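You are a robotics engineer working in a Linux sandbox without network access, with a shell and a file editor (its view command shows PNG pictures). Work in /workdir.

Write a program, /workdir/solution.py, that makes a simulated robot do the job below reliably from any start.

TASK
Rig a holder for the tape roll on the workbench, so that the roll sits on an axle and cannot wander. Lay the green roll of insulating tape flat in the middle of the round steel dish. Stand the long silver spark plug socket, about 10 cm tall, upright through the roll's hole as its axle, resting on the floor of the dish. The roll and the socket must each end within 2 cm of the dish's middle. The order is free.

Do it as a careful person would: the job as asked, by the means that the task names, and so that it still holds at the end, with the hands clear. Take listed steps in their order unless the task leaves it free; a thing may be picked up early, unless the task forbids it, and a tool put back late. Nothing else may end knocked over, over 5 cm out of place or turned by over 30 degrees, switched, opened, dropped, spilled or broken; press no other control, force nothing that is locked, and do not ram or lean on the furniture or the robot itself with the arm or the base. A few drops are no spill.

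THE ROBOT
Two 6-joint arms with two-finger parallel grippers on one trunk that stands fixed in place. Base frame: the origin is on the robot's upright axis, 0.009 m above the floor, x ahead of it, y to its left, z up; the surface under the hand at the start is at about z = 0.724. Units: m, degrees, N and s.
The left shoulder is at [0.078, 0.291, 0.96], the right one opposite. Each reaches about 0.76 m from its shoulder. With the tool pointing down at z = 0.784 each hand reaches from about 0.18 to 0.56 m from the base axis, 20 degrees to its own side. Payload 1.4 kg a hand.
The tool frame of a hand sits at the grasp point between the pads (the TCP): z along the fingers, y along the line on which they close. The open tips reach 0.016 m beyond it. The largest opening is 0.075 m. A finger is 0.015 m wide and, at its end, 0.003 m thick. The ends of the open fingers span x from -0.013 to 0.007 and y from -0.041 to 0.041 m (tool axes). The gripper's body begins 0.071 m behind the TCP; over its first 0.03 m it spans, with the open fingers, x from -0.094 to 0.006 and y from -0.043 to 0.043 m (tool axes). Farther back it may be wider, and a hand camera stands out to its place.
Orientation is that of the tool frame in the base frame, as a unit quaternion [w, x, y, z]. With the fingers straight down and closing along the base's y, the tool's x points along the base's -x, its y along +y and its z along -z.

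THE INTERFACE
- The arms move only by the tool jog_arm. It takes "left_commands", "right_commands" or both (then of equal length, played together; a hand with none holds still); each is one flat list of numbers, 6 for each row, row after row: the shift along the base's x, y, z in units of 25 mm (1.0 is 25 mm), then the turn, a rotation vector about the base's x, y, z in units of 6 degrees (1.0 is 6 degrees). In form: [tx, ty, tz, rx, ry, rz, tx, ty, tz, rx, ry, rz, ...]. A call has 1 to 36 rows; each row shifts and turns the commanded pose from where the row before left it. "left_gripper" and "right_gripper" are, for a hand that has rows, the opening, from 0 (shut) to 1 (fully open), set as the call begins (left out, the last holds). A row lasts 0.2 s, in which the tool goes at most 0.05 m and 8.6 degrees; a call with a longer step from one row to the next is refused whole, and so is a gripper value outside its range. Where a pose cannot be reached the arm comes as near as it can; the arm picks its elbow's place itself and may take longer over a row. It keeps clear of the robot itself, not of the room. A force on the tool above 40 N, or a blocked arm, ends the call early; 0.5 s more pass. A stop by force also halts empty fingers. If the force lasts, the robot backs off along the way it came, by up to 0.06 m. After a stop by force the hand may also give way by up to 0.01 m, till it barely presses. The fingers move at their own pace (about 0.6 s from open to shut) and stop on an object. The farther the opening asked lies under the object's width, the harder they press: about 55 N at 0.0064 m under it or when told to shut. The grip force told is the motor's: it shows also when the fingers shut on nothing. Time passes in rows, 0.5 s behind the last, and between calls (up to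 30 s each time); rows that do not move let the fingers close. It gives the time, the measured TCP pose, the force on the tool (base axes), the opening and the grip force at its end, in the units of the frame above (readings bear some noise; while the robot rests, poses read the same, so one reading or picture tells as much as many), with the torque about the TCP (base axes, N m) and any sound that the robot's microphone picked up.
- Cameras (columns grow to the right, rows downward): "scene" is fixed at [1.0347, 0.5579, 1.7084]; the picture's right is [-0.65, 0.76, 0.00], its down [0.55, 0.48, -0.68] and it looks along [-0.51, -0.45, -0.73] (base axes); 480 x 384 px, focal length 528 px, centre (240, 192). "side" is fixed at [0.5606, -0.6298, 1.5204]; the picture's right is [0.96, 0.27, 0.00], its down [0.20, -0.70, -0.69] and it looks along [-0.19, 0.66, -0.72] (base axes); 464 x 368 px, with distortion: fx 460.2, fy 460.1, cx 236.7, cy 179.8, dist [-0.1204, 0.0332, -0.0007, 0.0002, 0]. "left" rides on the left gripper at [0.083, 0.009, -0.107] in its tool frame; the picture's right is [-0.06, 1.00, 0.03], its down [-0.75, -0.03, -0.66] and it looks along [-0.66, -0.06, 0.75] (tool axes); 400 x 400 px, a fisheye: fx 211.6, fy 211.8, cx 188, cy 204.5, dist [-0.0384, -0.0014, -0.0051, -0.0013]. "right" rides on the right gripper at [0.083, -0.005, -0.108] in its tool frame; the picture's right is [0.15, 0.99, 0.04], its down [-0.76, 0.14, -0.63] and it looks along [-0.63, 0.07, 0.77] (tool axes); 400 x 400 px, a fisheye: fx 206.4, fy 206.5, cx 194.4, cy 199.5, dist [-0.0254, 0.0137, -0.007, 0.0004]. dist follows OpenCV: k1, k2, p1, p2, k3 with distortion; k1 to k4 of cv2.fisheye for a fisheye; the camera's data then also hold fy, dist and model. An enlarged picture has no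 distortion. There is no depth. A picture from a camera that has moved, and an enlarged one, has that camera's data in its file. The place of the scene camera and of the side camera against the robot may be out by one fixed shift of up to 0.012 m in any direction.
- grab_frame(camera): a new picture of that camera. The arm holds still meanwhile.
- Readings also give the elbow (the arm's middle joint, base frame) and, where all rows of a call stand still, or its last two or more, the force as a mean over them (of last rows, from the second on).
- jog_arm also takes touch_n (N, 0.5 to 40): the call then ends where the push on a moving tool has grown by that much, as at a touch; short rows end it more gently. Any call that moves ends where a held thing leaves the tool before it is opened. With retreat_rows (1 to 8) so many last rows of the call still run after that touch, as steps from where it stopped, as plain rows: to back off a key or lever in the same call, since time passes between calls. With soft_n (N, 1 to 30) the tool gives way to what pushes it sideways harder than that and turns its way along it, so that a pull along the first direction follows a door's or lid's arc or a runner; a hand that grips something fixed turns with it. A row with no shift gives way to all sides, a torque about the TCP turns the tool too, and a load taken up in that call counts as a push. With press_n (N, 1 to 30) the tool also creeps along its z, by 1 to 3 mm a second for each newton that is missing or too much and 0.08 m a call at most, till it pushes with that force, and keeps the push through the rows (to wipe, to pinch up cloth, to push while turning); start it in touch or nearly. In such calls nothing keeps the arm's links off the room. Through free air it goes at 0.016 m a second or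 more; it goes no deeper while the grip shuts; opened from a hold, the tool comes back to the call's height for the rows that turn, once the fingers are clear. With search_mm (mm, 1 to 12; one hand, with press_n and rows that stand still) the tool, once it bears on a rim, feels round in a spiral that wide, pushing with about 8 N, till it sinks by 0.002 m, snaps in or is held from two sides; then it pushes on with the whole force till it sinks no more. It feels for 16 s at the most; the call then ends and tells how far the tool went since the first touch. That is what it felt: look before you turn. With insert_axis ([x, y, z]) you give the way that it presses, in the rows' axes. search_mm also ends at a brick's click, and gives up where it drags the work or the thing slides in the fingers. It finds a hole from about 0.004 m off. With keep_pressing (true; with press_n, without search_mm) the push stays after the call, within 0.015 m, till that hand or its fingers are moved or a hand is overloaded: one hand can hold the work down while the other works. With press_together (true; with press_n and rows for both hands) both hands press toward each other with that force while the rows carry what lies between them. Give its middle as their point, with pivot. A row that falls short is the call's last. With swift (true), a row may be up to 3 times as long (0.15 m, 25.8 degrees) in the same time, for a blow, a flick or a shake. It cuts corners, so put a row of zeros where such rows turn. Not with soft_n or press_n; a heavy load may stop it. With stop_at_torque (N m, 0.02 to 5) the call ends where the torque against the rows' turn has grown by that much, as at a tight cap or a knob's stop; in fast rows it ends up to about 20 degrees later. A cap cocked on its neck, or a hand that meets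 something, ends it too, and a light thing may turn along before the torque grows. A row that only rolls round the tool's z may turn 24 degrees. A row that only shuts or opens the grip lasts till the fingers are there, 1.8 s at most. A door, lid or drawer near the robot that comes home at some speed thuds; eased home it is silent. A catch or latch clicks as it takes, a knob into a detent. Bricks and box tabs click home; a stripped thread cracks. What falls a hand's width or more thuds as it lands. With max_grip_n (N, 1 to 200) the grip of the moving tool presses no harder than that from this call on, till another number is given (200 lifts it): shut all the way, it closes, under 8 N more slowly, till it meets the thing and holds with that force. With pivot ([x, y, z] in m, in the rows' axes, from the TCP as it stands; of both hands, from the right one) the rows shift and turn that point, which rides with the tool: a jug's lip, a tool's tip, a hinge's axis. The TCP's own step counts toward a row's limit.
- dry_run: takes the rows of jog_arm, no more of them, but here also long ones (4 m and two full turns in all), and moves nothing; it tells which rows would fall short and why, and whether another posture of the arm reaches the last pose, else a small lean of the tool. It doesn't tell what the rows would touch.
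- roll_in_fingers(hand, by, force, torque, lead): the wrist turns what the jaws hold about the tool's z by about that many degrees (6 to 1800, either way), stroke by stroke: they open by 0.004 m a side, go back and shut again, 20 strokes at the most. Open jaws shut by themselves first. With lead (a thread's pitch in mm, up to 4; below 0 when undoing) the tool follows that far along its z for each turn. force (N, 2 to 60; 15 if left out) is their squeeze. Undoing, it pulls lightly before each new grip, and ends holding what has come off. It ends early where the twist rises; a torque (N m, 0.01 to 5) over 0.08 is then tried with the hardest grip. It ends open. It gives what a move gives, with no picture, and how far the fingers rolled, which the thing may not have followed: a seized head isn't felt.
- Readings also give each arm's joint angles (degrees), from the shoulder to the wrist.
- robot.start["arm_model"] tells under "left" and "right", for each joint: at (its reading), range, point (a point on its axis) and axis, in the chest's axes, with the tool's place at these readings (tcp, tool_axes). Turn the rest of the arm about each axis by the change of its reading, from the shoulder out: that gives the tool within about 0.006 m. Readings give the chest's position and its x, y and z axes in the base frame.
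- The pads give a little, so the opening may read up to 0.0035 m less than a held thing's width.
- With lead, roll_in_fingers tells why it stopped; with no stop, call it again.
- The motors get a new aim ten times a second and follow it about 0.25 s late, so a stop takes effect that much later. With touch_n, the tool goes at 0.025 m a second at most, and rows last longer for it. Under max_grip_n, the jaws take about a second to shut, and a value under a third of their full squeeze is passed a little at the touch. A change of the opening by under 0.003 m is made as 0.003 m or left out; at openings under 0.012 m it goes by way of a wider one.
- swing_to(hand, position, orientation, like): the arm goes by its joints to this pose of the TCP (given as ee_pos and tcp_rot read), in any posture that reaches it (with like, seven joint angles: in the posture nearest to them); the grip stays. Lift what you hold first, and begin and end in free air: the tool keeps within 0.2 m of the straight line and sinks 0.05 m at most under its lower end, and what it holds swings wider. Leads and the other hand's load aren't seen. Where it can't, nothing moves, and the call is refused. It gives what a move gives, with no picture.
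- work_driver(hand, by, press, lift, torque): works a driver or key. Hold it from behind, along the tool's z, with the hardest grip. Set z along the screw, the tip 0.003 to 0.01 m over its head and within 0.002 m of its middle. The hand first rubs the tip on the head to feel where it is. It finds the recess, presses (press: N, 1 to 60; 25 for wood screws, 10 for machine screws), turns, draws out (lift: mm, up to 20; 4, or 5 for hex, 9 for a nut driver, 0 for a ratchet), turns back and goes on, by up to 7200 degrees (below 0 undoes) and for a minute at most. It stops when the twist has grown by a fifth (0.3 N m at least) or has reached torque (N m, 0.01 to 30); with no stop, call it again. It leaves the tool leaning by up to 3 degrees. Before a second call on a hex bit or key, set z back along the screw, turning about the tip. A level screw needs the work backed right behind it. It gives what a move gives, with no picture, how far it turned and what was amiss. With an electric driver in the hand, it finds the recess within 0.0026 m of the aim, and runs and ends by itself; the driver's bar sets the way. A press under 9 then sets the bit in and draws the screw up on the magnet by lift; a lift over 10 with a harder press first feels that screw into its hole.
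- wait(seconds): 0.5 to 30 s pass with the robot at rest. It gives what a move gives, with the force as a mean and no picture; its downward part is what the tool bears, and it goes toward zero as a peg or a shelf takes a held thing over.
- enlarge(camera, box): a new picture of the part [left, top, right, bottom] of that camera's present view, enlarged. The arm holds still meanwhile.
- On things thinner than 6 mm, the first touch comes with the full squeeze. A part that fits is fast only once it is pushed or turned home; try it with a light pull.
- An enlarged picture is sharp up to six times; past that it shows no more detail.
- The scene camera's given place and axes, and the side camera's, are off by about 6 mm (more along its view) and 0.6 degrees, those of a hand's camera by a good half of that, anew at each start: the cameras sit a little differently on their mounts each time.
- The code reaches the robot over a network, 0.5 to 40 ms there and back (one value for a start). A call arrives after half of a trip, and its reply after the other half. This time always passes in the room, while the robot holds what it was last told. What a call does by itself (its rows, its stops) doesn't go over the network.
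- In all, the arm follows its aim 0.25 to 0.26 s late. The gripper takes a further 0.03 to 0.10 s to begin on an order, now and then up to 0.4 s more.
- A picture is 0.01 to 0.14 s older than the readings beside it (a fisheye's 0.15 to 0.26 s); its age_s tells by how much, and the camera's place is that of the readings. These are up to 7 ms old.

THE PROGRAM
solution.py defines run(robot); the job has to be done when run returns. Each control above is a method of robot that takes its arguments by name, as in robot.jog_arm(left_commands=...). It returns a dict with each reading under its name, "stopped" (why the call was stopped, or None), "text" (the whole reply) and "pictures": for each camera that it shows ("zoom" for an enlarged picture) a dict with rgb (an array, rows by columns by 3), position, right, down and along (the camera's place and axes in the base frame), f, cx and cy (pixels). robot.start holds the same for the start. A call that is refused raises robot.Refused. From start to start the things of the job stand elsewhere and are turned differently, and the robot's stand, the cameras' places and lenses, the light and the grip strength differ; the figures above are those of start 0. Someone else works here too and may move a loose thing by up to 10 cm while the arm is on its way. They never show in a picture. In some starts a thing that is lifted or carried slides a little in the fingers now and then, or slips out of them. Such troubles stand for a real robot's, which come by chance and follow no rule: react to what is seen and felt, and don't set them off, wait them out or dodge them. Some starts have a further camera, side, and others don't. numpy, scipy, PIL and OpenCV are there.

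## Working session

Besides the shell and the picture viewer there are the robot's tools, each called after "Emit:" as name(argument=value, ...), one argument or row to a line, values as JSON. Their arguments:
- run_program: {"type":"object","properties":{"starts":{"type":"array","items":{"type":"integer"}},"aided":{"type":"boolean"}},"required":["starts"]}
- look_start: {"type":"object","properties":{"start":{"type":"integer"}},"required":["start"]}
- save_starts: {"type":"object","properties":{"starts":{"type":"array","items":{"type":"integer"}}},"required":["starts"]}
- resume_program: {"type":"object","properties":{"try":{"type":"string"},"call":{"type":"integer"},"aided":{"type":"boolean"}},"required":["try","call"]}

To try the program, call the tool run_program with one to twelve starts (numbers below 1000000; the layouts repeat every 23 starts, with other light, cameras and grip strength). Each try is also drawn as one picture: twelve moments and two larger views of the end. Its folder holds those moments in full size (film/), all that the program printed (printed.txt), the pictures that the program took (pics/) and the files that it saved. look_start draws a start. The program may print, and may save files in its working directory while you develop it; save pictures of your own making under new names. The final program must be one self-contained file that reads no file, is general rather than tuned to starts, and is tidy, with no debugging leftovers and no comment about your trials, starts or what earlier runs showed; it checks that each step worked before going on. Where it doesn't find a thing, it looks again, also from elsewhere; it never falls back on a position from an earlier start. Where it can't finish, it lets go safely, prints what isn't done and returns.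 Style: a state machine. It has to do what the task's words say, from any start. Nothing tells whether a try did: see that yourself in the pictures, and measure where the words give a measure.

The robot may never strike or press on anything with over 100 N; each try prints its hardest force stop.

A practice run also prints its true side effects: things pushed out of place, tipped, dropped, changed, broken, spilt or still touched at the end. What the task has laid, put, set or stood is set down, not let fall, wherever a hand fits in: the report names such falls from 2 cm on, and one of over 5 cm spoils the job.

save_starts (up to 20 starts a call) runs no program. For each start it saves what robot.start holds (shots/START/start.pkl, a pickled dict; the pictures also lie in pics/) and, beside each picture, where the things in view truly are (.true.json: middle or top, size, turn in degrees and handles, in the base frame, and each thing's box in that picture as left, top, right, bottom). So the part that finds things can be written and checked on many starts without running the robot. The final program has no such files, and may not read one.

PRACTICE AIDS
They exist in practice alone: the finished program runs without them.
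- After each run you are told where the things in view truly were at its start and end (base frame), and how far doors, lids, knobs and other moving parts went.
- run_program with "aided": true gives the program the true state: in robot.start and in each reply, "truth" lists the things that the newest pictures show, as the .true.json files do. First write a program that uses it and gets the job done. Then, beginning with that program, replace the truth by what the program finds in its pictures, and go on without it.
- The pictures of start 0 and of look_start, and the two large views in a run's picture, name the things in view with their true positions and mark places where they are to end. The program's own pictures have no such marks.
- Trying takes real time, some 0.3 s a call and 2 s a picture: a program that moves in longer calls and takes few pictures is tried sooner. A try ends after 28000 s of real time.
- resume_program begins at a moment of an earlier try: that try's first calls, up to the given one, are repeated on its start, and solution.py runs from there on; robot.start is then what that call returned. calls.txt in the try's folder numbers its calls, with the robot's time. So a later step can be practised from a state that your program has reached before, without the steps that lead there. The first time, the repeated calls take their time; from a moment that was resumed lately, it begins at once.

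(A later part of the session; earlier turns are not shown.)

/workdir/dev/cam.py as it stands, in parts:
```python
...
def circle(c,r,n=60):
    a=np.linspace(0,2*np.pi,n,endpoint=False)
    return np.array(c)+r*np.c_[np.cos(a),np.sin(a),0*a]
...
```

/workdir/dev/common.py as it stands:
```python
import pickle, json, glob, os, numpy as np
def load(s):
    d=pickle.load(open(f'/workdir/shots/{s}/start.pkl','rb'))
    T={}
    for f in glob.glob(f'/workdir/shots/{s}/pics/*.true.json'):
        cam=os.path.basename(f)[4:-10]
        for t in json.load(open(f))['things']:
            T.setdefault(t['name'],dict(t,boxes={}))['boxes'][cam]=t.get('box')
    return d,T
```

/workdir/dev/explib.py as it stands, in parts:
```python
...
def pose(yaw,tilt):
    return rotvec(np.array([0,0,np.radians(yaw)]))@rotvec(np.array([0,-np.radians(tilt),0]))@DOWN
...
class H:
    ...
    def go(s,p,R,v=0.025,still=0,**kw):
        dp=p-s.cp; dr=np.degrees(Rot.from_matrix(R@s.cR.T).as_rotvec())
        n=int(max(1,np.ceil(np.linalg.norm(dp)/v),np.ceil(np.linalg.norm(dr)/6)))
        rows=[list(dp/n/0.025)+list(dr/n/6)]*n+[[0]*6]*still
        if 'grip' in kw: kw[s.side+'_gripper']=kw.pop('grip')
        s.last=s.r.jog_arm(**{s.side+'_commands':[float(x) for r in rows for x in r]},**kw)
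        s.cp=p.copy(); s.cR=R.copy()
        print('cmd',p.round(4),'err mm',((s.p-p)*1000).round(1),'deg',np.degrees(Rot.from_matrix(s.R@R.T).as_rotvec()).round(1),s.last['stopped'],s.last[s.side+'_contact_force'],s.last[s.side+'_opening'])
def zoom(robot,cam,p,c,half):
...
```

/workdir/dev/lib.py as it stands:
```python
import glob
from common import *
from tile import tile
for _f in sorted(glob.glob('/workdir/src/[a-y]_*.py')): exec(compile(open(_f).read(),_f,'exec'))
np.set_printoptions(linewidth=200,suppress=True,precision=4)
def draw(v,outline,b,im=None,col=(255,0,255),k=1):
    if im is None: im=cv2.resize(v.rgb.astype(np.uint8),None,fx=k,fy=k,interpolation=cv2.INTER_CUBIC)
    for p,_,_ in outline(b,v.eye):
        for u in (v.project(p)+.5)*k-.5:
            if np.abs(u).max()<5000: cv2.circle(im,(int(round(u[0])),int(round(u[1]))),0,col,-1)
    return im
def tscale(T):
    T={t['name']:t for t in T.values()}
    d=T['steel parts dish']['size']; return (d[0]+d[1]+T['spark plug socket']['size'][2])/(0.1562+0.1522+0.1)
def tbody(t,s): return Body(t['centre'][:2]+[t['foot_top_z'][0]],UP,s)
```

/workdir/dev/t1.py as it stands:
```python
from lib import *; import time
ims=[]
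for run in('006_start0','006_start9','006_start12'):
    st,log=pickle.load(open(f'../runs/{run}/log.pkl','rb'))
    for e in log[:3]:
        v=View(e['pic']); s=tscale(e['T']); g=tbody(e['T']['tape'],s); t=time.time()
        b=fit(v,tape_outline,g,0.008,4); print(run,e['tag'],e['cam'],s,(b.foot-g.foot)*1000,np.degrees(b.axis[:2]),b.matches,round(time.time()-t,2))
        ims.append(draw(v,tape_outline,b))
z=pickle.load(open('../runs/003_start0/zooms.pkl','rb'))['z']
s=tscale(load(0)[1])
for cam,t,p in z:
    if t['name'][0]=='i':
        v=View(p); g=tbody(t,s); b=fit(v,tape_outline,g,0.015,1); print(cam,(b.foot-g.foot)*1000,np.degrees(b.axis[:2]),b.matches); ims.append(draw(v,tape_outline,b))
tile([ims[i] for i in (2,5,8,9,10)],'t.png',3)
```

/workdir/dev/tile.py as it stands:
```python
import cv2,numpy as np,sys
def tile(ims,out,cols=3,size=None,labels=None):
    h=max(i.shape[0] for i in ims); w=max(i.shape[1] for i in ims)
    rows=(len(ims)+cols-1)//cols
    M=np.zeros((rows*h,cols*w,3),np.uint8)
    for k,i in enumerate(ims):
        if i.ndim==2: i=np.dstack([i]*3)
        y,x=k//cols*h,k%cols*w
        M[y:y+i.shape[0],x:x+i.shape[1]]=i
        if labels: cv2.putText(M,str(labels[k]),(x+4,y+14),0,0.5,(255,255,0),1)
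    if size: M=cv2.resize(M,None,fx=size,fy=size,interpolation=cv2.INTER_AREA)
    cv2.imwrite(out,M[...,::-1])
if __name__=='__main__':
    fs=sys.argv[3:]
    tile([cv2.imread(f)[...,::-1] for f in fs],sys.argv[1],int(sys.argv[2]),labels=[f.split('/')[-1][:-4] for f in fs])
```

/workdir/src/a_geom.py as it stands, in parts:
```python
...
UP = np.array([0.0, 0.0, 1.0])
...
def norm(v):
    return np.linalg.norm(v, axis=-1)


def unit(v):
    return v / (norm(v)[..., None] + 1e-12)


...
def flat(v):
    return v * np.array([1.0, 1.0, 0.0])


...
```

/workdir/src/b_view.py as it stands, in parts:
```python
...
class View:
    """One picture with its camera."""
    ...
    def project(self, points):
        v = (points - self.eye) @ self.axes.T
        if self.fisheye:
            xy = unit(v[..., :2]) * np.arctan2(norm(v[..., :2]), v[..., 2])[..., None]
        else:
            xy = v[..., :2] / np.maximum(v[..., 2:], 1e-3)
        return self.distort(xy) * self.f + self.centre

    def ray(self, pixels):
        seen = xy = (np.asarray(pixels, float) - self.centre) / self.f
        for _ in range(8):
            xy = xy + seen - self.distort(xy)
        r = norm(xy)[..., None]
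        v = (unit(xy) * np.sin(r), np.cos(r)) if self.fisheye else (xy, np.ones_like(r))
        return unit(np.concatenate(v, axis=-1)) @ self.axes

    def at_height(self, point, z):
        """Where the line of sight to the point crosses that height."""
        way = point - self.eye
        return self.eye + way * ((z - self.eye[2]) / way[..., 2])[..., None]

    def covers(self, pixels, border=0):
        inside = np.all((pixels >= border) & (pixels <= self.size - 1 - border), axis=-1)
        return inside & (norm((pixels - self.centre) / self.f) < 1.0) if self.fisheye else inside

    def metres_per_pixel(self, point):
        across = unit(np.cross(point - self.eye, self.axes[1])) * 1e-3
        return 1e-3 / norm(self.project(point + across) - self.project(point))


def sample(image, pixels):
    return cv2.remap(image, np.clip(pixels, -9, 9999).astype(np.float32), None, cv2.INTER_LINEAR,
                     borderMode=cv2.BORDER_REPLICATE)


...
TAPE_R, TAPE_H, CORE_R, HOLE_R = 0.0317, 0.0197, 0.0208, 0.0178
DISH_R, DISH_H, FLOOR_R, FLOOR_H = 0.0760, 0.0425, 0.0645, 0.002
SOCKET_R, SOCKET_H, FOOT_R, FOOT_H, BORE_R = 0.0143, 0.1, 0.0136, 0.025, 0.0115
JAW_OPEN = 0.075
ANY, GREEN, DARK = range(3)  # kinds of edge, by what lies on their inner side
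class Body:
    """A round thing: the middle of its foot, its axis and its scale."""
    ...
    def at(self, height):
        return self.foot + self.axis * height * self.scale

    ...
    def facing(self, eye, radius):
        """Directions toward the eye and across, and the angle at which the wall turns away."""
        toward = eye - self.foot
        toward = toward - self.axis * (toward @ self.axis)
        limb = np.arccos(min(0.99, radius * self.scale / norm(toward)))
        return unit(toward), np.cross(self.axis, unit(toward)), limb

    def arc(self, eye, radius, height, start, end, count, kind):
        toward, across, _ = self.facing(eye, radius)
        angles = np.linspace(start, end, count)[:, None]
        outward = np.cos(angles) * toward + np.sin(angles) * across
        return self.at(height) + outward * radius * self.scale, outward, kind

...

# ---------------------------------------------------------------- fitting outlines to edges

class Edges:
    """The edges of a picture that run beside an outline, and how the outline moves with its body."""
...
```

View /workdir/dev/t.png

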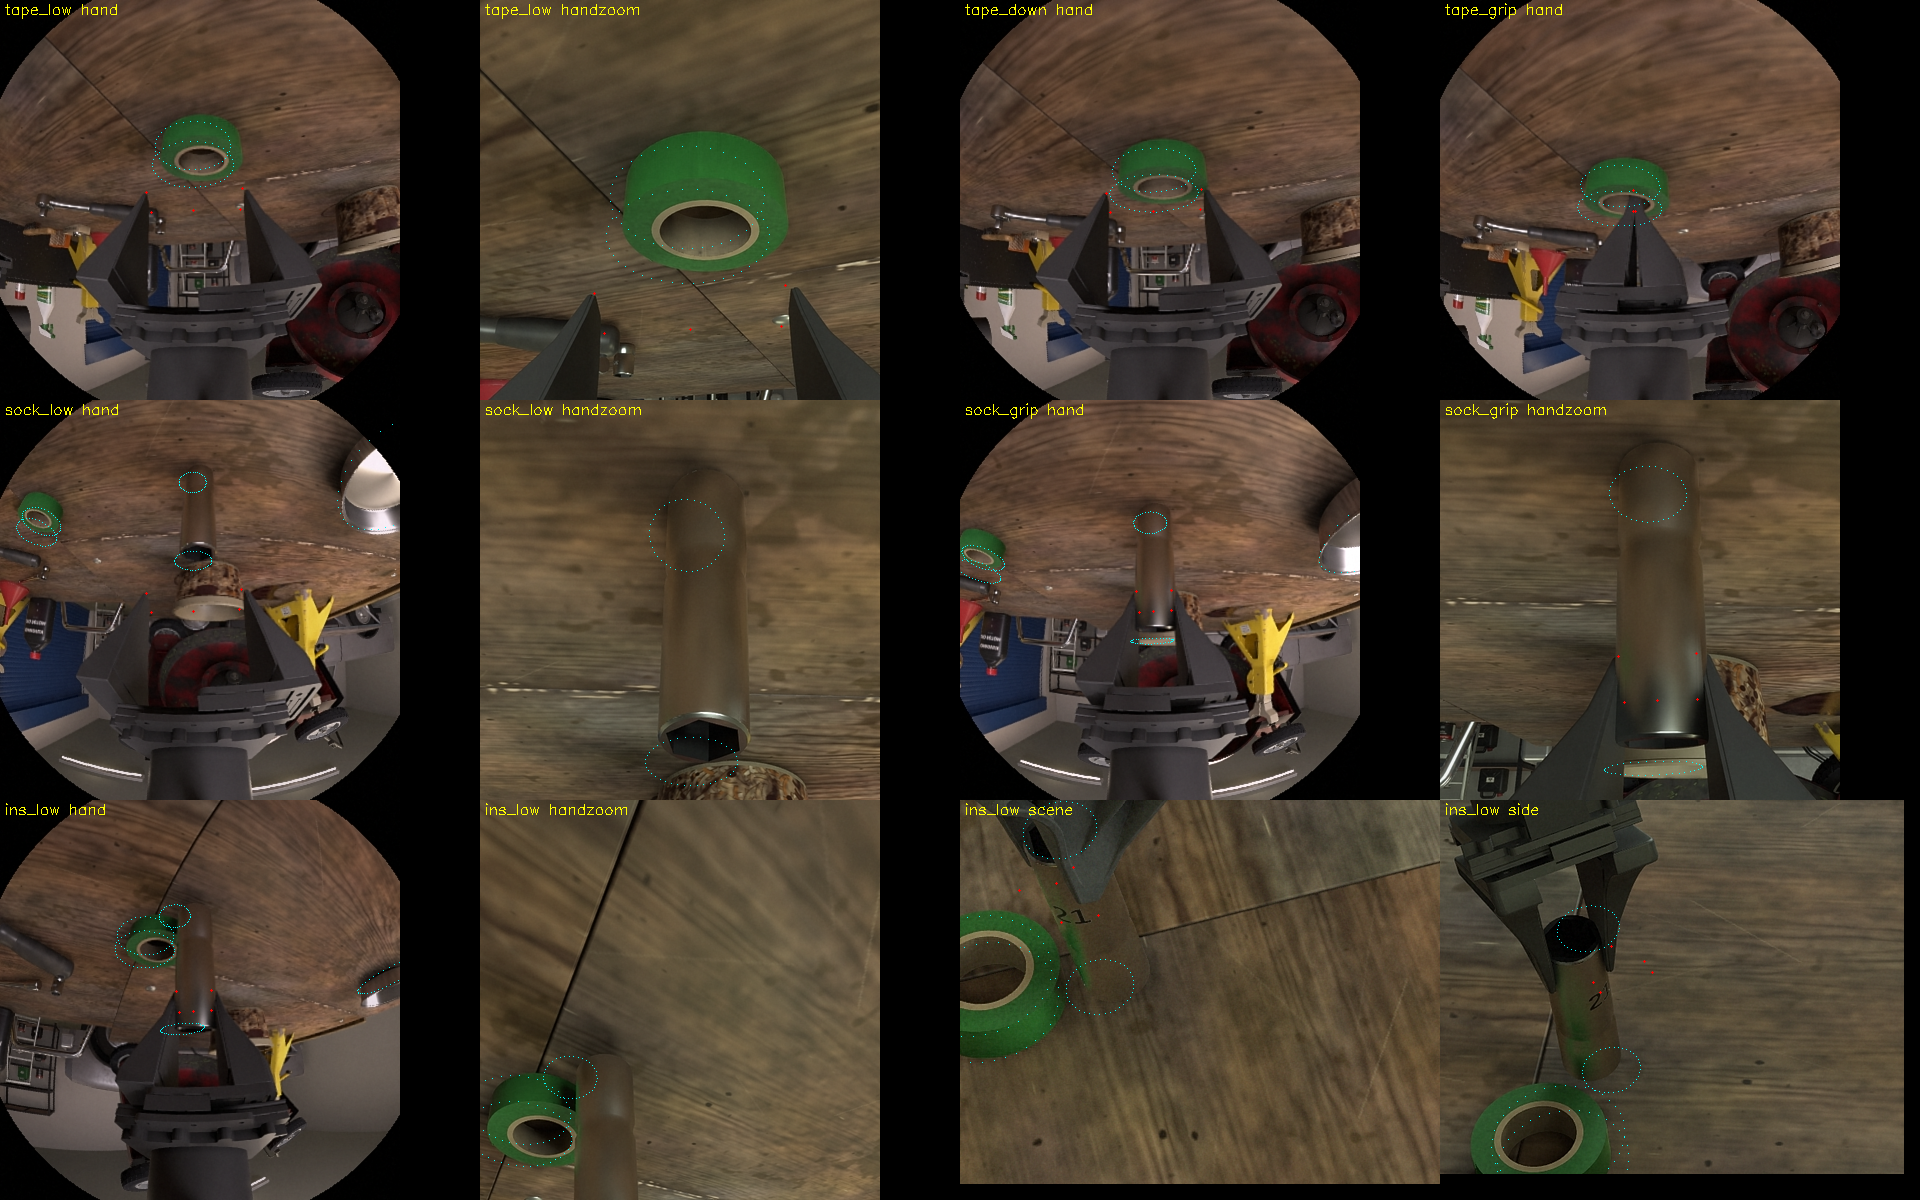

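```bash
cd /workdir/dev; cat >> lib.py <<'E'
TAPE,DISH,SOCK='insulating tape','steel parts dish','spark plug socket'
E
sed -i "s/\['tape'\]/[TAPE]/" t1.py; python3 t1.py
```

```text
006_start0 tape_high hand 0.9255631733594516 [ -6.4014  13.3577 -13.4503] [ 1.4627 -1.9137] [0.1388 0.1279 0.1048 0.0254 0.0528 0.0181] 0.07
006_start0 tape_low hand 0.9255631733594516 [ 10.8203 -15.4233  10.7787] [-3.4149  3.726 ] [0.8089 0.6725 0.8793 0.8798 0.7506 0.931 ] 0.06
006_start0 tape_low handzoom 0.9255631733594516 [ 10.6845 -14.4438  11.4427] [-3.4571  3.3599] [0.8233 0.7887 0.9304 0.8811 0.4847 0.8352] 0.07
006_start9 tape_high hand 0.9867776689520079 [ -5.7924  15.1114 -11.3938] [-4.3607  3.1654] [0.1204 0.1821 0.0412 0.0482 0.0095 0.0058] 0.06
006_start9 tape_low hand 0.9867776689520079 [  3.6323  14.7928 -10.4356] [1.2318 2.9905] [0.1094 0.1926 0.0826 0.0481 0.0185 0.0147] 0.06
006_start9 tape_low handzoom 0.9867776689520079 [ -6.911  -22.1086  10.5182] [1.1357 2.9247] [0.1431 0.2173 0.1426 0.0162 0.4319 0.5311] 0.07
006_start12 tape_high hand 1.0381978452497551 [-1.9623 12.941   0.9452] [ 0.6381 -2.1713] [0.8572 0.8186 0.8395 0.9226 0.9453 0.8941] 0.05
006_start12 tape_low hand 1.0381978452497551 [-0.4878  8.7562 -3.4839] [ 1.3982 -2.6451] [0.9069 0.8211 0.933  0.9513 0.9451 0.9261] 0.05
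006_start12 tape_low handzoom 1.0381978452497551 [-0.5479  8.8585 -3.1205] [ 1.4586 -2.6812] [0.9492 0.9455 0.9758 0.9589 0.9592 0.95  ] 0.06
scene [24.4859 12.7784 18.0304] [0.0415 0.1935] [0.9162 0.9174 0.9579 0.9422 0.6642 0.9505]
side [ 6.3034 -5.4315  4.278 ] [ 0.0382 -0.18  ] [0.9553 0.9635 0.9832 0.754  0.6686 0.6318]
```

```bash
cd /workdir/dev; cat > t2.py <<'E'
from lib import *
ims=[]
for run in('006_start0','006_start12'):
    st,log=pickle.load(open(f'../runs/{run}/log.pkl','rb'))
    e=log[2]; v=View(e['pic']); w=e['opening']/2
    k=4; im=cv2.resize(v.rgb.astype(np.uint8),None,fx=k,fy=k,interpolation=cv2.INTER_CUBIC); im=(255*(im/255)**.7).astype(np.uint8)
    for sg in(-1,1):
        pts=np.array([[x,sg*w,.016] for x in(.007,.002,-.003,-.008,-.013)]+[[.007,sg*(w+.003),.016]]+[[.007,sg*w,z] for z in(.006,-.004,-.014,-.024)])
        px=(v.project(e['pos']+pts@e['rot'].T)+.5)*k-.5
        for u in px: cv2.circle(im,tuple(np.round(u).astype(int)),2,(255,0,0),-1)
        u=px[0].astype(int); ims.append(im[u[1]-60:u[1]+400,max(0,u[0]-200):u[0]+200])
tile(ims,'t.png',4)
E
python3 t2.py
```

```text
(no output)
```

View /workdir/dev/t.png

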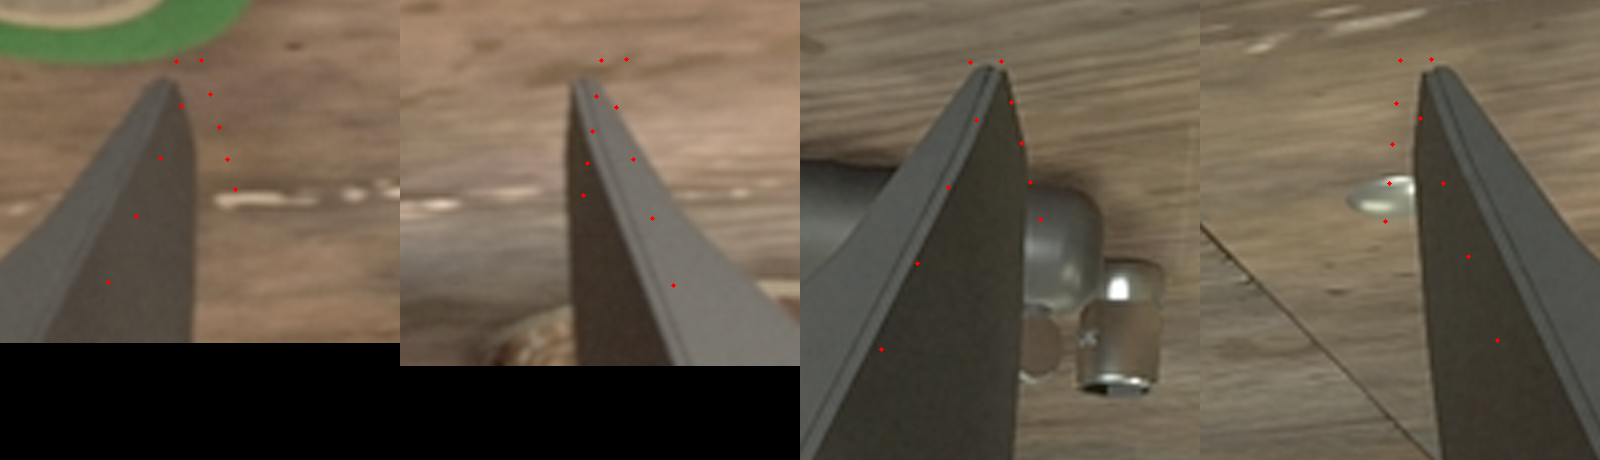

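```bash
cd /workdir/dev; cat >> lib.py <<'E'
def calibrate(items,make,x0,sig,iters=4,minmatch=.5):
    """items: (view, extra, guess, shift, tilt); make(x,extra)->outline"""
    x=np.array(x0,float); sig=np.ones(len(x))*sig
    for it in range(iters):
        A=np.diag(sig**-2.); bb=(np.array(x0)-x)/sig**2; res=[];B=[]
        for v,extra,g,sh,ti in items:
            o=make(x,extra); b=fit(v,o,g,sh,ti); B.append(b)
            if b.match<minmatch: continue
            e=Edges(v,o,b,6); spread=np.r_[np.ones(3)*sh,np.radians(np.ones(3)*ti)]
            wts=e.strength*np.exp(-e.place**2/(2*2.0**2)); k=wts.argmax(1); rows=np.arange(len(k)); w=wts[rows,k]; r=np.where(w>0,e.place[rows,k],0)
            J=np.array([np.sum((v.project(np.vstack([c[0] for c in make(x+d,extra)(b,v.eye)]))-e.pixels)*e.normals,1)/1e-5 for d in 1e-5*np.eye(len(x))]).T
            S=e.slope; Hpp=(S.T*w)@S+np.diag(spread**-2.); Hpx=(S.T*w)@J; gp=(S.T*w)@r-np.r_[b.foot-g.foot,np.cross(g.axis,b.axis)]/spread**2
            K=np.linalg.solve(Hpp,Hpx).T
            A+=(J.T*w)@J-K@Hpx; bb+=(J.T*w)@r-K@gp; res.append((np.sqrt((w*r*r).sum()/w.sum()),b.match))
        x+=np.linalg.solve(A,bb); print(it,len(res),len(items),np.mean(res,0),(x*1000).round(2))
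    return x,B
E
cat > t3.py <<'E'
from lib import *
def make(x,extra):
    rot,w=extra
    E=[((.006,x[0],.014),(.006,x[1],-.010),12),((.006,x[2],.012),(.006,x[3],-.025),12),((.004,0,.016),(-.004,0,.016),5),((x[4],0,.013),(x[5],0,-.012),14),((x[6],.0005,.016),(x[6],.002,.016),3)]
    def o(body,eye):
        out=[]
        for sg in(-1,1):
            for a,b,n in E:
                p=(np.linspace(a,b,n)+[0,w/2,0])*[1,sg,1]
                out.append((body.foot+p@rot.T,np.tile(rot@[.3,1,0],(n,1)),ANY))
        return out
    return o
items=[]
for s in range(40):
    d,T=load(s)
    for a in('left','right'):
        R=Rotation.from_quat(np.roll(d[a+'_tcp_rot'],-1)).as_matrix()
        items.append((View(d['pictures'][a]),(R,d[a+'_opening']),Body(d[a+'_ee_pos']),.003,.01))
x,B=calibrate(items,make,[.0025,.0045,0,0,-.009,-.032,.006],[.002,.002,.0005,.0005,.003,.005,.001])
D=np.array([(b.foot-i[2].foot)@i[0].axes.T for b,i in zip(B,items)])*1000
print(D.mean(0),D.std(0),np.abs(D).max(0),np.sort([b.match for b in B]).round(2),np.mean([b.matches for b in B],0))
E
python3 t3.py
```

```text
0 70 80 [0.8203 0.5654] [  2.44   6.47  -0.42   0.82  -9.18 -27.12   5.15]
1 80 80 [0.4251 0.694 ] [  2.55   6.88  -0.98   1.15  -8.89 -27.35   5.21]
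2 80 80 [0.3692 0.7113] [  2.61   6.96  -1.14   1.25  -8.83 -27.32   5.26]
3 80 80 [0.3684 0.7113] [  2.62   6.98  -1.18   1.28  -8.82 -27.3    5.28]
[-0.3025  0.4415 -1.6735] [2.2385 2.0207 3.4597] [ 6.8399  5.6161 10.4355] [0.59 0.6  0.6  0.61 0.63 0.63 0.64 0.64 0.64 0.65 0.66 0.66 0.66 0.66 0.66 0.66 0.67 0.67 0.67 0.68 0.68 0.68 0.68 0.68 0.69 0.69 0.69 0.69 0.7  0.7  0.7  0.7  0.7  0.7  0.7  0.7  0.7  0.71 0.71
 0.71 0.71 0.72 0.72 0.72 0.72 0.73 0.73 0.73 0.73 0.74 0.74 0.74 0.74 0.74 0.74 0.75 0.75 0.75 0.75 0.75 0.75 0.75 0.76 0.76 0.76 0.76 0.76 0.76 0.76 0.77 0.77 0.77 0.77 0.78 0.78 0.78 0.79 0.8
 0.81 0.81] [0.7337 0.428  0.6373 0.8082 0.6185 0.7212 0.6436 0.7818 0.9202 0.6592]
```

```bash
cd /workdir/src; python3 - <<'E'
s=open('b_view.py').read()
s=s.replace('''# ---------------------------------------------------------------- fitting''','''def dish_outline(body, eye):
    return [body.arc(eye, DISH_R, DISH_H, 1.2, 2 * np.pi - 1.2, 70, ANY),
            body.arc(eye, LIP_R, DISH_H, -1.2, 1.2, 40, ANY),
            body.arc(eye, FLOOR_R, FLOOR_H, 1.9, 2 * np.pi - 1.9, 40, ANY)]


def socket_outline(body, eye):
    limb = body.facing(eye, SOCKET_R)[2]
    return [*body.flanks(eye, SOCKET_R, FOOT_H + 0.008, SOCKET_H - 0.002, 40, ANY),
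            *body.flanks(eye, FOOT_R, 0.002, FOOT_H - 0.002, 14, ANY),
            body.arc(eye, SOLE_R, 0, -0.8 * limb, 0.8 * limb, 18, ANY),
            body.arc(eye, CROWN_R, SOCKET_H, -3.05, 3.05, 36, ANY)]


def finger_outline(rot, opening):
    """The outline of both fingertips for a body whose foot is the TCP."""
    edges = [((6.6, 2.6, 12.4), (6.6, 7.0, -11.6), 12), ((6.6, -1.2, 10.4), (6.6, 1.3, -26.6), 12),
             ((4.6, 0.0, 14.4), (-3.4, 0.0, 14.4), 5), ((-8.2, 0.0, 11.4), (-26.7, 0.0, -13.6), 14),
             ((5.9, 0.5, 14.4), (5.9, 2.0, 14.4), 3)]  # mm, tool axes, y from the pad
    lines = [(np.linspace(a, b, count) / 1000 + [0, opening / 2, 0]) * [1, side, 1] @ rot.T
             for side in (-1, 1) for a, b, count in edges]
    return lambda body, eye: [(body.foot + line, rot @ [0.3, 1, 0], ANY) for line in lines]


# ---------------------------------------------------------------- fitting''')
s=s.replace("DISH_R, DISH_H, FLOOR_R, FLOOR_H = 0.0760, 0.0425, 0.0645, 0.002","DISH_R, DISH_H, LIP_R, FLOOR_R, FLOOR_H = 0.0760, 0.0425, 0.073, 0.0645, 0.002")
s=s.replace("SOCKET_R, SOCKET_H, FOOT_R, FOOT_H, BORE_R = 0.0143, 0.1, 0.0136, 0.025, 0.0115","SOCKET_R, SOCKET_H, CROWN_R, BORE_R = 0.0143, 0.1, 0.0138, 0.0115\nFOOT_R, FOOT_H, SOLE_R = 0.0136, 0.025, 0.013")
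open('b_view.py','w').write(s)
E
cat > c_find.py <<'E'
# ---------------------------------------------------------------- finding things in a whole picture

CELL = 0.0025


class Plan:
    """A grid over the bench onto which pictures are laid flat."""

    def __init__(self, middle=(0.5, 0.0), half=(0.5, 1.05)):
        xs, ys = (np.arange(m - h, m + h, CELL) for m, h in zip(middle, half))
        self.points = np.stack(np.meshgrid(xs, ys, [0.0], indexing="ij"), axis=-1)[:, :, 0]

    def lay(self, view, image, z):
        pixels = view.project(self.points + z * UP)
        return sample(image, pixels), view.covers(pixels, 1)

    def peaks(self, score, apart, count):
        tops = np.argwhere((score == ndimage.maximum_filter(score, int(apart / CELL))) & (score > 0))
        tops = tops[np.argsort(-score[tuple(tops.T)])[:count]]
        return [(float(score[i, j]), self.points[i, j]) for i, j in tops]


def ring_kernel(inner, outer):
    """Averaging weights over a ring on the plan, and the direction of each from the middle."""
    steps = np.arange(-int(outer / CELL) - 1, int(outer / CELL) + 2) * CELL
    place = steps[:, None] + 1j * steps
    weights = np.clip((outer - abs(place)) / CELL + 0.5, 0, 1) - np.clip((inner - abs(place)) / CELL + 0.5, 0, 1) * (inner > 0)
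    return weights / weights.sum(), np.angle(place)


def ring_mean(image, inner, outer):
    return cv2.filter2D(image.astype(np.float32), -1, ring_kernel(inner, outer)[0])


def warmth(view):
    """Red against blue: high on the wooden top, low on steel and on the robot."""
    rgb = cv2.GaussianBlur(view.rgb, (0, 0), 1)
    return (rgb[..., 0] - 0.3 * rgb[..., 1] - 0.7 * rgb[..., 2]) / (rgb.sum(axis=2) + 15)


def green_mask(view):
    red, green, blue = cv2.split(cv2.GaussianBlur(view.rgb, (0, 0), 0.8))
    return (green - red > 0.22 * green + 3) & (green - blue > 0.2 * green + 3)


def tape_guesses(view, scale):
    """Green patches, each as a roll at the distance that its width implies; the largest first."""
    mask = green_mask(view)
    labels, count = ndimage.label(ndimage.binary_closing(mask, iterations=2))
    areas = np.bincount(labels.ravel(), minlength=count + 1)[1:]
    guesses = []
    for index in np.argsort(-areas)[:4]:
        if areas[index] >= 25:
            rays = view.ray(np.argwhere(labels == index + 1)[:, ::-1])
            middle = unit(rays.mean(axis=0))
            ways = np.linalg.svd(rays - middle, full_matrices=False)[2][:2]
            low, high = np.percentile((rays - middle) @ ways.T, [0.3, 99.7], axis=0)
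            centre = view.eye + unit(middle + (low + high) / 2 @ ways) * 1.96 * TAPE_R * scale / (high - low)[0]
            guesses.append(Body(centre - UP * TAPE_H * scale / 2, UP, scale))
    return guesses


def rim_votes(plan, view, z, radius):
    """For each cell, how much of a level circle round it runs along edges."""
    grey, seen = plan.lay(view, np.log(view.rgb.mean(axis=2) + 10), z)
    slope = ndimage.gaussian_filter(grey, 0.8, order=(1, 0)) + 1j * ndimage.gaussian_filter(grey, 0.8, order=(0, 1))
    grain = seen * slope ** 2 / (abs(slope) ** 2 + 0.05 ** 2)
    weights, angle = ring_kernel(radius - 0.003, radius + 0.003)
    return (cv2.filter2D(grain.real, -1, weights * np.cos(2 * angle))
            + cv2.filter2D(grain.imag, -1, weights * np.sin(2 * angle)))


def dish_scores(plan, view, bench, scale):
    """A rim of the dish's size with grey inside it and wood round it."""
    rim, radius = bench + DISH_H * scale, DISH_R * scale
    warm, seen = plan.lay(view, warmth(view), rim)
    greyer = ring_mean(warm, 1.15 * radius, 1.5 * radius) - ring_mean(warm, 0.6 * radius, 0.95 * radius)
    return seen * np.maximum(rim_votes(plan, view, rim, radius - 0.001), 0) * np.clip(0.2 + greyer / 0.06, 0, 1)


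def socket_scores(plan, view, bench, scale):
    """A dark bore at the socket's height, over two upright edges that end on wood."""
    grey = np.log(view.rgb.mean(axis=2) + 10)
    top, seen = plan.lay(view, grey, bench + SOCKET_H * scale)
    weights, angle = ring_kernel(0.0115 * scale, 0.016 * scale)
    sectors = [weights * np.maximum(np.cos(angle - a), 0) ** 2 for a in np.arange(6) * np.pi / 3]
    around = np.array([cv2.filter2D(top, -1, s / s.sum()) for s in sectors])
    bore = (around.min(axis=0) + around.mean(axis=0)) / 2 - ring_mean(top, 0, 0.008 * scale)
    away = unit(flat(plan.points - view.eye))
    cells = np.stack(np.meshgrid(np.arange(top.shape[1]), np.arange(top.shape[0])), axis=-1)
    upright = 0
    for height in np.linspace(0.01, 0.095, 8):
        level = plan.lay(view, grey, bench + height * scale)[0]
        slope = ndimage.gaussian_filter(level, 0.7, order=(1, 0)) + 1j * ndimage.gaussian_filter(level, 0.7, order=(0, 1))
        upright -= ((slope * (away[..., 0] - 1j * away[..., 1])) ** 2).real / (abs(slope) ** 2 + 0.02 ** 2) / 8
    aside = away[..., :2] * [1, -1] * SOCKET_R * scale / CELL
    flanks, beside = (np.mean([sample(upright, cells + side * k * aside) for side in (-1, 1)], axis=0) for k in (0.9, 1.8))
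    warm = plan.lay(view, warmth(view), bench)[0]
    wood = np.clip(ring_mean(warm, 0, 0.03) / 0.06, 0.1, 1)
    return seen * wood * np.clip(bore, 0, 1) * np.clip(0.2 + flanks - 0.5 * beside, 0, 1)


E
cd ../dev; cat > t4.py <<'E'
from lib import *; import time,sys
P=Plan(); rng=np.random.default_rng(0); t0=time.time(); R={'tape':[],'dish':[],'sock':[]}
for s in sorted(int(x) for x in os.listdir('../shots')):
    d,T=load(s); sc=tscale(T); z=T[TAPE]['foot_top_z'][0]
    for cam in('scene','side'):
        if cam not in d['pictures']: print(s,'no',cam); continue
        v=View(d['pictures'][cam])
        G=tape_guesses(v,sc); c=np.array(T[TAPE]['centre'])
        e=[(round(norm(v.at_height(g.at(.01),c[2])-c),3),round(g.foot[2]-z,2)) for g in G]
        if len(e)!=1 or e[0][0]>.035 or abs(e[0][1])>.1: print(s,cam,'tape',np.array(e).tolist())
        for k,n,f,ap in(('dish',DISH,dish_scores,.1),('sock',SOCK,socket_scores,.04)):
            pk=P.peaks(f(P,v,z,sc),ap,12); c=flat(np.array(T[n]['centre']))
            good=[i for i,(a,p) in enumerate(pk) if norm(p-c)<.035]; r=good[0] if good else 99
            other=[(a,p) for i,(a,p) in enumerate(pk) if i!=r][0]
            R[k].append((r,pk[r][0] if good else 0,other[0]))
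            if r: print(s,cam,k,r,np.round(R[k][-1],2),other[1],v.project(other[1]+UP*(z+.09)).round())
for k in('dish','sock'): print(k,np.percentile(R[k],[0,5,25,50,75,95,100],axis=0).T)
print(time.time()-t0)
E
python3 t4.py
```

```text
3 scene dish 1 [1.   0.54 0.55] [ 0.7475 -0.21    0.    ] [ 42. 203.]
3 side dish 1 [1.   0.6  0.69] [ 0.7875 -0.1625  0.    ] [365. 175.]
9 side dish 1 [1.   0.54 0.61] [ 0.7575 -0.35    0.    ] [ 56. 236.]
11 side sock 7 [7.   0.21 0.35] [ 0.1625 -0.145   0.    ] [445. 115.]
12 scene dish 1 [1.   0.57 0.74] [0.81   0.2425 0.    ] [ 57. 259.]
12 scene sock 1 [1.   0.38 0.39] [ 0.7675 -0.5175  0.    ] [27. 33.]
13 side tape [[0.032, -0.77]]
18 side dish 1 [1.   0.48 0.48] [ 0.805 -0.285  0.   ] [90. 71.]
20 side tape [[0.024, -0.23]]
20 side dish 1 [1.   0.63 0.75] [ 0.765 -0.205  0.   ] [377. 267.]
21 scene dish 1 [1.   0.39 0.51] [0.8525 0.3975 0.    ] [101. 125.]
21 side tape [[0.034, -0.11]]
24 side dish 1 [1.   0.59 0.61] [ 0.8225 -0.1725  0.    ] [ 99. 189.]
24 side sock 3 [3.   0.31 0.44] [ 0.63 -0.65  0.  ] [102.  32.]
27 side sock 11 [11.    0.12  0.15] [ 0.3975 -0.4975  0.    ] [65. 78.]
28 scene tape [[0.031, -0.56]]
31 scene tape []
31 scene dish 1 [1.   0.5  0.59] [0.7725 0.425  0.    ] [351. 121.]
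31 side tape [[0.014, -0.11]]
33 side tape [[0.031, -0.17]]
36 side tape [[0.042, -0.39]]
39 scene tape [[0.036, -0.16]]
dish [[0.     0.     0.     0.     0.     1.     1.    ]
 [0.3433 0.3928 0.5165 0.5876 0.6362 0.7201 0.7442]
 [0.1183 0.1462 0.1991 0.2804 0.4311 0.6285 0.7513]]
sock [[ 0.      0.      0.      0.      0.      0.05   11.    ]
 [ 0.123   0.3941  0.7834  0.9544  1.      1.      1.    ]
 [ 0.1539  0.2093  0.3598  0.5034  1.      1.      1.    ]]
44.71007585525513
```

Emit:
save_starts(
  starts=[1001,20002,30003,40004,50005,60006,70007,80008,90009,100010,211011,312012,413013,514014,615015,716016,817017,918018,999019,5020],
)

```text
shots/1001: start.pkl, pics/000_scene.true.json, pics/000_right.true.json, pics/000_left.true.json, pics/000_side.true.json
shots/20002: start.pkl, pics/000_scene.true.json, pics/000_right.true.json, pics/000_left.true.json, pics/000_side.true.json
shots/30003: start.pkl, pics/000_scene.true.json, pics/000_right.true.json, pics/000_left.true.json, pics/000_side.true.json
shots/40004: start.pkl, pics/000_scene.true.json, pics/000_right.true.json, pics/000_left.true.json, pics/000_side.true.json
shots/50005: start.pkl, pics/000_scene.true.json, pics/000_right.true.json, pics/000_left.true.json, pics/000_side.true.json
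shots/60006: start.pkl, pics/000_scene.true.json, pics/000_right.true.json, pics/000_left.true.json, pics/000_side.true.json
shots/70007: start.pkl, pics/000_scene.true.json, pics/000_right.true.json, pics/000_left.true.json, pics/000_side.true.json
shots/80008: start.pkl, pics/000_scene.true.json, pics/000_right.true.json, pics/000_left.true.json, pics/000_side.true.json
shots/90009: start.pkl, pics/000_scene.true.json, pics/000_right.true.json, pics/000_left.true.json, pics/000_side.true.json
shots/100010: start.pkl, pics/000_scene.true.json, pics/000_right.true.json, pics/000_left.true.json, pics/000_side.true.json
shots/211011: start.pkl, pics/000_scene.true.json, pics/000_right.true.json, pics/000_left.true.json, pics/000_side.true.json
shots/312012: start.pkl, pics/000_scene.true.json, pics/000_right.true.json, pics/000_left.true.json, pics/000_side.true.json
shots/413013: start.pkl, pics/000_scene.true.json, pics/000_right.true.json, pics/000_left.true.json, pics/000_side.true.json
shots/514014: start.pkl, pics/000_scene.true.json, pics/000_right.true.json, pics/000_left.true.json, pics/000_side.true.json
shots/615015: start.pkl, pics/000_scene.true.json, pics/000_right.true.json, pics/000_left.true.json, pics/000_side.true.json
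shots/716016: start.pkl, pics/000_scene.true.json, pics/000_right.true.json, pics/000_left.true.json, pics/000_side.true.json
shots/817017: start.pkl, pics/000_scene.true.json, pics/000_right.true.json, pics/000_left.true.json, pics/000_side.true.json
shots/918018: start.pkl, pics/000_scene.true.json, pics/000_right.true.json, pics/000_left.true.json, pics/000_side.true.json
shots/999019: start.pkl, pics/000_scene.true.json, pics/000_right.true.json, pics/000_left.true.json, pics/000_side.true.json
shots/5020: start.pkl, pics/000_scene.true.json, pics/000_right.true.json, pics/000_left.true.json, pics/000_side.true.json
```

```bash
cd /workdir/dev; cat > t5.py <<'E'
from lib import *
ims=[];lab=[]
for s,cam,n in[(13,'side',TAPE),(31,'scene',TAPE),(28,'scene',TAPE),(36,'side',TAPE),(20,'side',TAPE),(11,'side',SOCK),(27,'side',SOCK),(24,'side',SOCK),(12,'scene',SOCK),(7,'side',SOCK)]:
    d,T=load(s); v=View(d['pictures'][cam]); u=v.project(np.array(T[n]['centre']))
    ims.append(cv2.resize(cv2.getRectSubPix(v.rgb.astype(np.uint8),(60,60),tuple(u)),None,fx=4,fy=4,interpolation=cv2.INTER_NEAREST)); lab.append(f'{s}{cam}')
tile(ims,'t.png',5,labels=lab)
R=[]
for s in sorted(int(x) for x in os.listdir('../shots')):
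    d,T=load(s)
    for cam in('scene','side'):
        v=View(d['pictures'][cam]); u=v.project(np.array(T[TAPE]['centre']))
        h=int(0.05/v.metres_per_pixel(np.array(T[TAPE]['centre']))); p=cv2.getRectSubPix(cv2.GaussianBlur(v.rgb,(0,0),.8),(2*h,2*h),tuple(u)).reshape(-1,3)
        l=np.log(p+6); g=l[:,1]-l[:,0]; o=np.argsort(g); a=l[o[int(.85*len(o)):]].mean(0); w=l[o[:int(.5*len(o))]].mean(0)
        R.append([a[1]-a[0],a[1]-a[2],w[1]-w[0],w[1]-w[2],a[1]-.5*(a[0]+a[2]),w[1]-.5*(w[0]+w[2]),np.exp(a[1])])
print(np.percentile(R,[0,5,50,95,100],axis=0))
E
python3 t5.py
```

```text
[[  0.0859   0.1834  -0.5546  -0.0135   0.168   -0.2729  54.9023]
 [  0.2563   0.3923  -0.3655   0.1409   0.3326  -0.0693  70.2311]
 [  0.4352   0.611   -0.2332   0.2317   0.5275   0.0095  91.894 ]
 [  0.6219   0.7766  -0.1271   0.3776   0.67     0.0751 118.2021]
 [  0.7496   0.8884  -0.0091   0.4517   0.7851   0.1244 129.1057]]
```

View /workdir/dev/t.png

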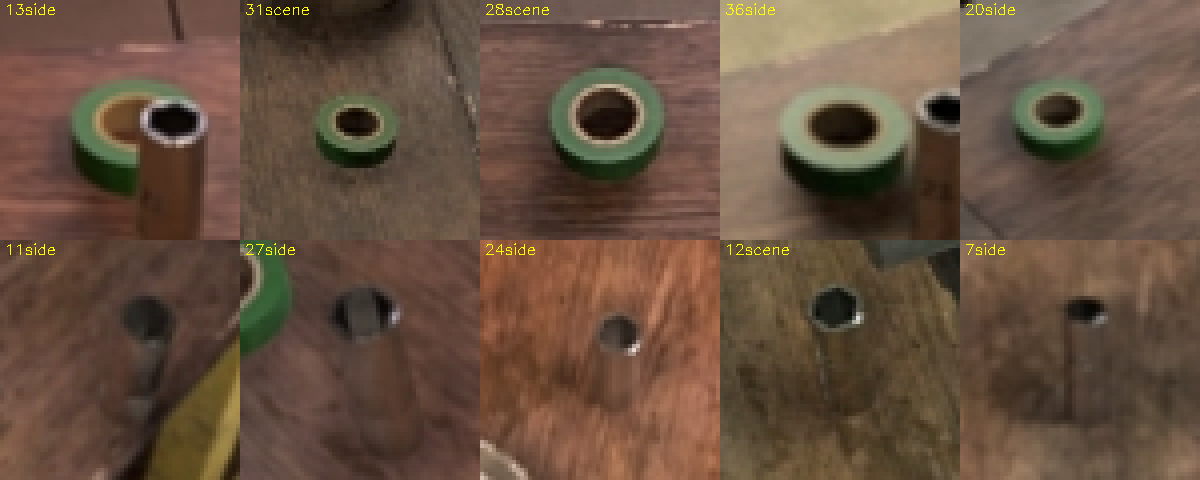

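```bash
cd /workdir; cp dev/explib.py solution.py; cat >> solution.py <<'E'
def run(robot):
    h=H(robot,'left'); base=set(robot.start)
    def extra(): print('     ',h.p,{k:v for k,v in h.last.items() if k not in base and 'allow' not in k})
    R=pose(0,30)
    h.go(np.array([.55,.3,.95]),R)
    h.go(np.array([.78,.3,.95]),R); extra()
    h.go(np.array([.73,.3,.95]),R); extra()
    h.cp=h.p; h.go(np.array([.5,.15,.95]),R); extra()
    z0=.718; R=pose(-20,30)
    h.cp=h.p; h.go(np.array([.70,.20,.95]),pose(-9,50)); extra()
    h=H(robot,'right')
    h.go(np.array([.50,-.13,.85]),pose(20,30))
    h.go(np.array([.50,-.13,.70]),pose(20,30),v=.005,touch_n=6); extra()
    h.go(h.cp+[0,0,.05],h.cR); extra()
    h.cp=h.p; R=pose(10,62); h.go(np.array([.56,-.16,.85]),R); h.go(np.array([.56,-.16,.785]),R)
    for z in (.77,.76,.75,.74,.73): h.go(np.array([.56,-.16,z]),R)
    zoom(robot,'scene',robot.start['pictures']['scene'],h.p-[.06,0,0],.12)
    print(robot.grab_frame(camera='right')['pictures']['right']['position'])
    h.go(np.array([.56,-.16,.85]),R)
E
```

```text
(no output)
```

Emit:
run_program(
  starts=[17],
  aided=true,
)

```text
start 17: the program ran to its end; ended at 30 s after 18 calls; force stops 0; side effects: none; picture: runs/008_start17/film.png
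truly, at the start (base frame, m): insulating tape middle [0.52, -0.257, 0.727], turned -142.0 degrees; steel parts dish middle [0.727, 0.09, 0.738], turned 130.0 degrees; spark plug socket middle [0.572, 0.03, 0.763], turned 117.0 degrees; ratchet middle [0.347, -0.379, 0.733], turned -130.0 degrees; extension bar middle [0.376, -0.5, 0.727], turned -172.0 degrees; new spark plug middle [0.222, -0.63, 0.729], turned -32.0 degrees; spark plug carton middle [0.226, -0.623, 0.726], turned -122.0 degrees; funnel middle [0.366, -0.643, 0.776], turned -103.0 degrees; socket middle [0.445, -0.411, 0.731], turned -135.0 degrees; lid middle [0.41, -0.761, 0.92], turned -150.0 degrees; wire brush middle [0.154, -0.64, 0.736], turned -129.0 degrees; spare jack stand release lever middle [0.28, -0.808, 0.881], turned to -0.0 degrees (shut 0.0, open 48.0); new air filter middle [0.202, -0.711, 0.727], turned 41.0 degrees; motor oil bottle middle [0.41, -0.761, 0.822], turned -150.0 degrees; spare jack stand post middle [0.294, -0.844, 0.906], slid to -0.0 (shut 0.0, open 0.124); spare jack stand middle [0.295, -0.844, 0.833], turned -125.0 degrees
truly, at the end (base frame, m): insulating tape middle [0.52, -0.257, 0.727], turned -142.0 degrees; steel parts dish middle [0.727, 0.09, 0.738], turned 130.0 degrees; spark plug socket middle [0.572, 0.03, 0.763], turned 117.0 degrees; plastic tub middle [0.763, -0.16, 0.762], turned 176.0 degrees; socket middle [0.445, -0.411, 0.731], turned -135.0 degrees; ratchet middle [0.347, -0.379, 0.733], turned -130.0 degrees; extension bar middle [0.376, -0.5, 0.727], turned -172.0 degrees; red mower front right wheel middle [0.804, -0.42, 1.118], turned to -0.0 degrees (shut 0.0, open 360.0)
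truly, parts that move: spare jack stand release lever turns from 0 (shut) to 48 (open) degrees: -0 at the start, -0 to -0 on the way, -0 at the end; spare jack stand post slides from 0 (shut) to 124 (open) mm: -0 at the start, -0 to -0 on the way, -0 at the end; red mower front right wheel turns from 0 (shut) to 360 (open) degrees: -0 at the start, -0 to -0 on the way, -0 at the end
cmd [0.55 0.3  0.95] err mm [-3.5 -0.8  0.6] deg [0.2 0.3 0.2] None [-6.5, -0.6, -1.3] 0.0749
cmd [0.78 0.3  0.95] err mm [-150.9   -0.4   -0.4] deg [ 0.2 -0.   0.2] None [-2.6, -0.4, 0.7] 0.0749
      [0.6291 0.2996 0.9496] {'left hand out of reach, approached as far as the arm can': "row 4 (row 4: the arm can't take that pose from this posture; short by 0.013 m and 0.0 degrees)"}
cmd [0.73 0.3  0.95] err mm [-150.6   -0.5   -4.6] deg [0.2 0.8 0.2] None [10.0, -0.4, 2.6] 0.0749
      [0.5794 0.2995 0.9454] {}
cmd [0.5  0.15 0.95] err mm [ 2.4 -0.8  1.2] deg [-0.2  0.6 -0.3] None [4.8, -1.8, 1.2] 0.0749
      [0.5024 0.1492 0.9512] {}
cmd [0.7  0.2  0.95] err mm [-6.4  0.6 10.3] deg [-0.  -0.6  0.5] None [-14.7, 1.6, -3.2] 0.0749
      [0.6936 0.2006 0.9603] {}
cmd [ 0.5  -0.13  0.85] err mm [-2.7 -1.6  1.3] deg [0.  0.5 0.1] None [-8.7, -3.0, -0.4] 0.0749
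cmd [ 0.5  -0.13  0.7 ] err mm [ 2.9  2.3 34.8] deg [ 0.3 -0.4  0.1] stopped in row 28 (right hand): the force on the tool changed by as much as was asked; the commanded pose now lies on the row's line, as far along as the tool got [2.6, 1.5, 0.8] 0.0749
      [ 0.5029 -0.1277  0.7348] {'stopped in row 28 (right hand)': "the force on the tool changed by as much as was asked; the commanded pose now lies on the row's line, as far along as the tool got"}
cmd [ 0.5  -0.13  0.75] err mm [-4.7 -0.8 25.6] deg [-0.2  1.   0.2] None [0.0, 0.2, -2.5] 0.0749
      [ 0.4953 -0.1308  0.7756] {}
cmd [ 0.56 -0.16  0.85] err mm [2.8 2.7 3.1] deg [-0.3  0.9  0.4] None [2.2, 1.7, -0.7] 0.0749
cmd [ 0.56  -0.16   0.785] err mm [ 6.1  3.5 13.9] deg [-0.1 -0.2  0.4] None [0.3, 0.6, 1.4] 0.0749
cmd [ 0.56 -0.16  0.77] err mm [ 5.6  3.1 14.1] deg [-0.  -0.1  0.3] None [-3.4, -0.4, 4.2] 0.0749
cmd [ 0.56 -0.16  0.76] err mm [ 4.2  1.6 11.9] deg [-0.1  0.1  0.2] None [-0.9, -0.1, 3.9] 0.0749
cmd [ 0.56 -0.16  0.75] err mm [1.6 1.3 9.9] deg [-0.3  0.7  0.2] None [-2.9, -1.1, 4.0] 0.0749
cmd [ 0.56 -0.16  0.74] err mm [ 1.9  1.7 10.9] deg [-0.2  0.5  0.3] None [-2.3, -1.0, 3.8] 0.0749
cmd [ 0.56 -0.16  0.73] err mm [ 2.8  1.5 17.6] deg [-0.2  0.3  0.3] None [-7.5, -2.2, 12.1] 0.0749
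[ 0.4255 -0.1895  0.7206]
cmd [ 0.56 -0.16  0.85] err mm [ 1.3  0.9 -0.8] deg [-0.4  0.9  0.4] None [1.7, 0.4, -3.9] 0.0749
```

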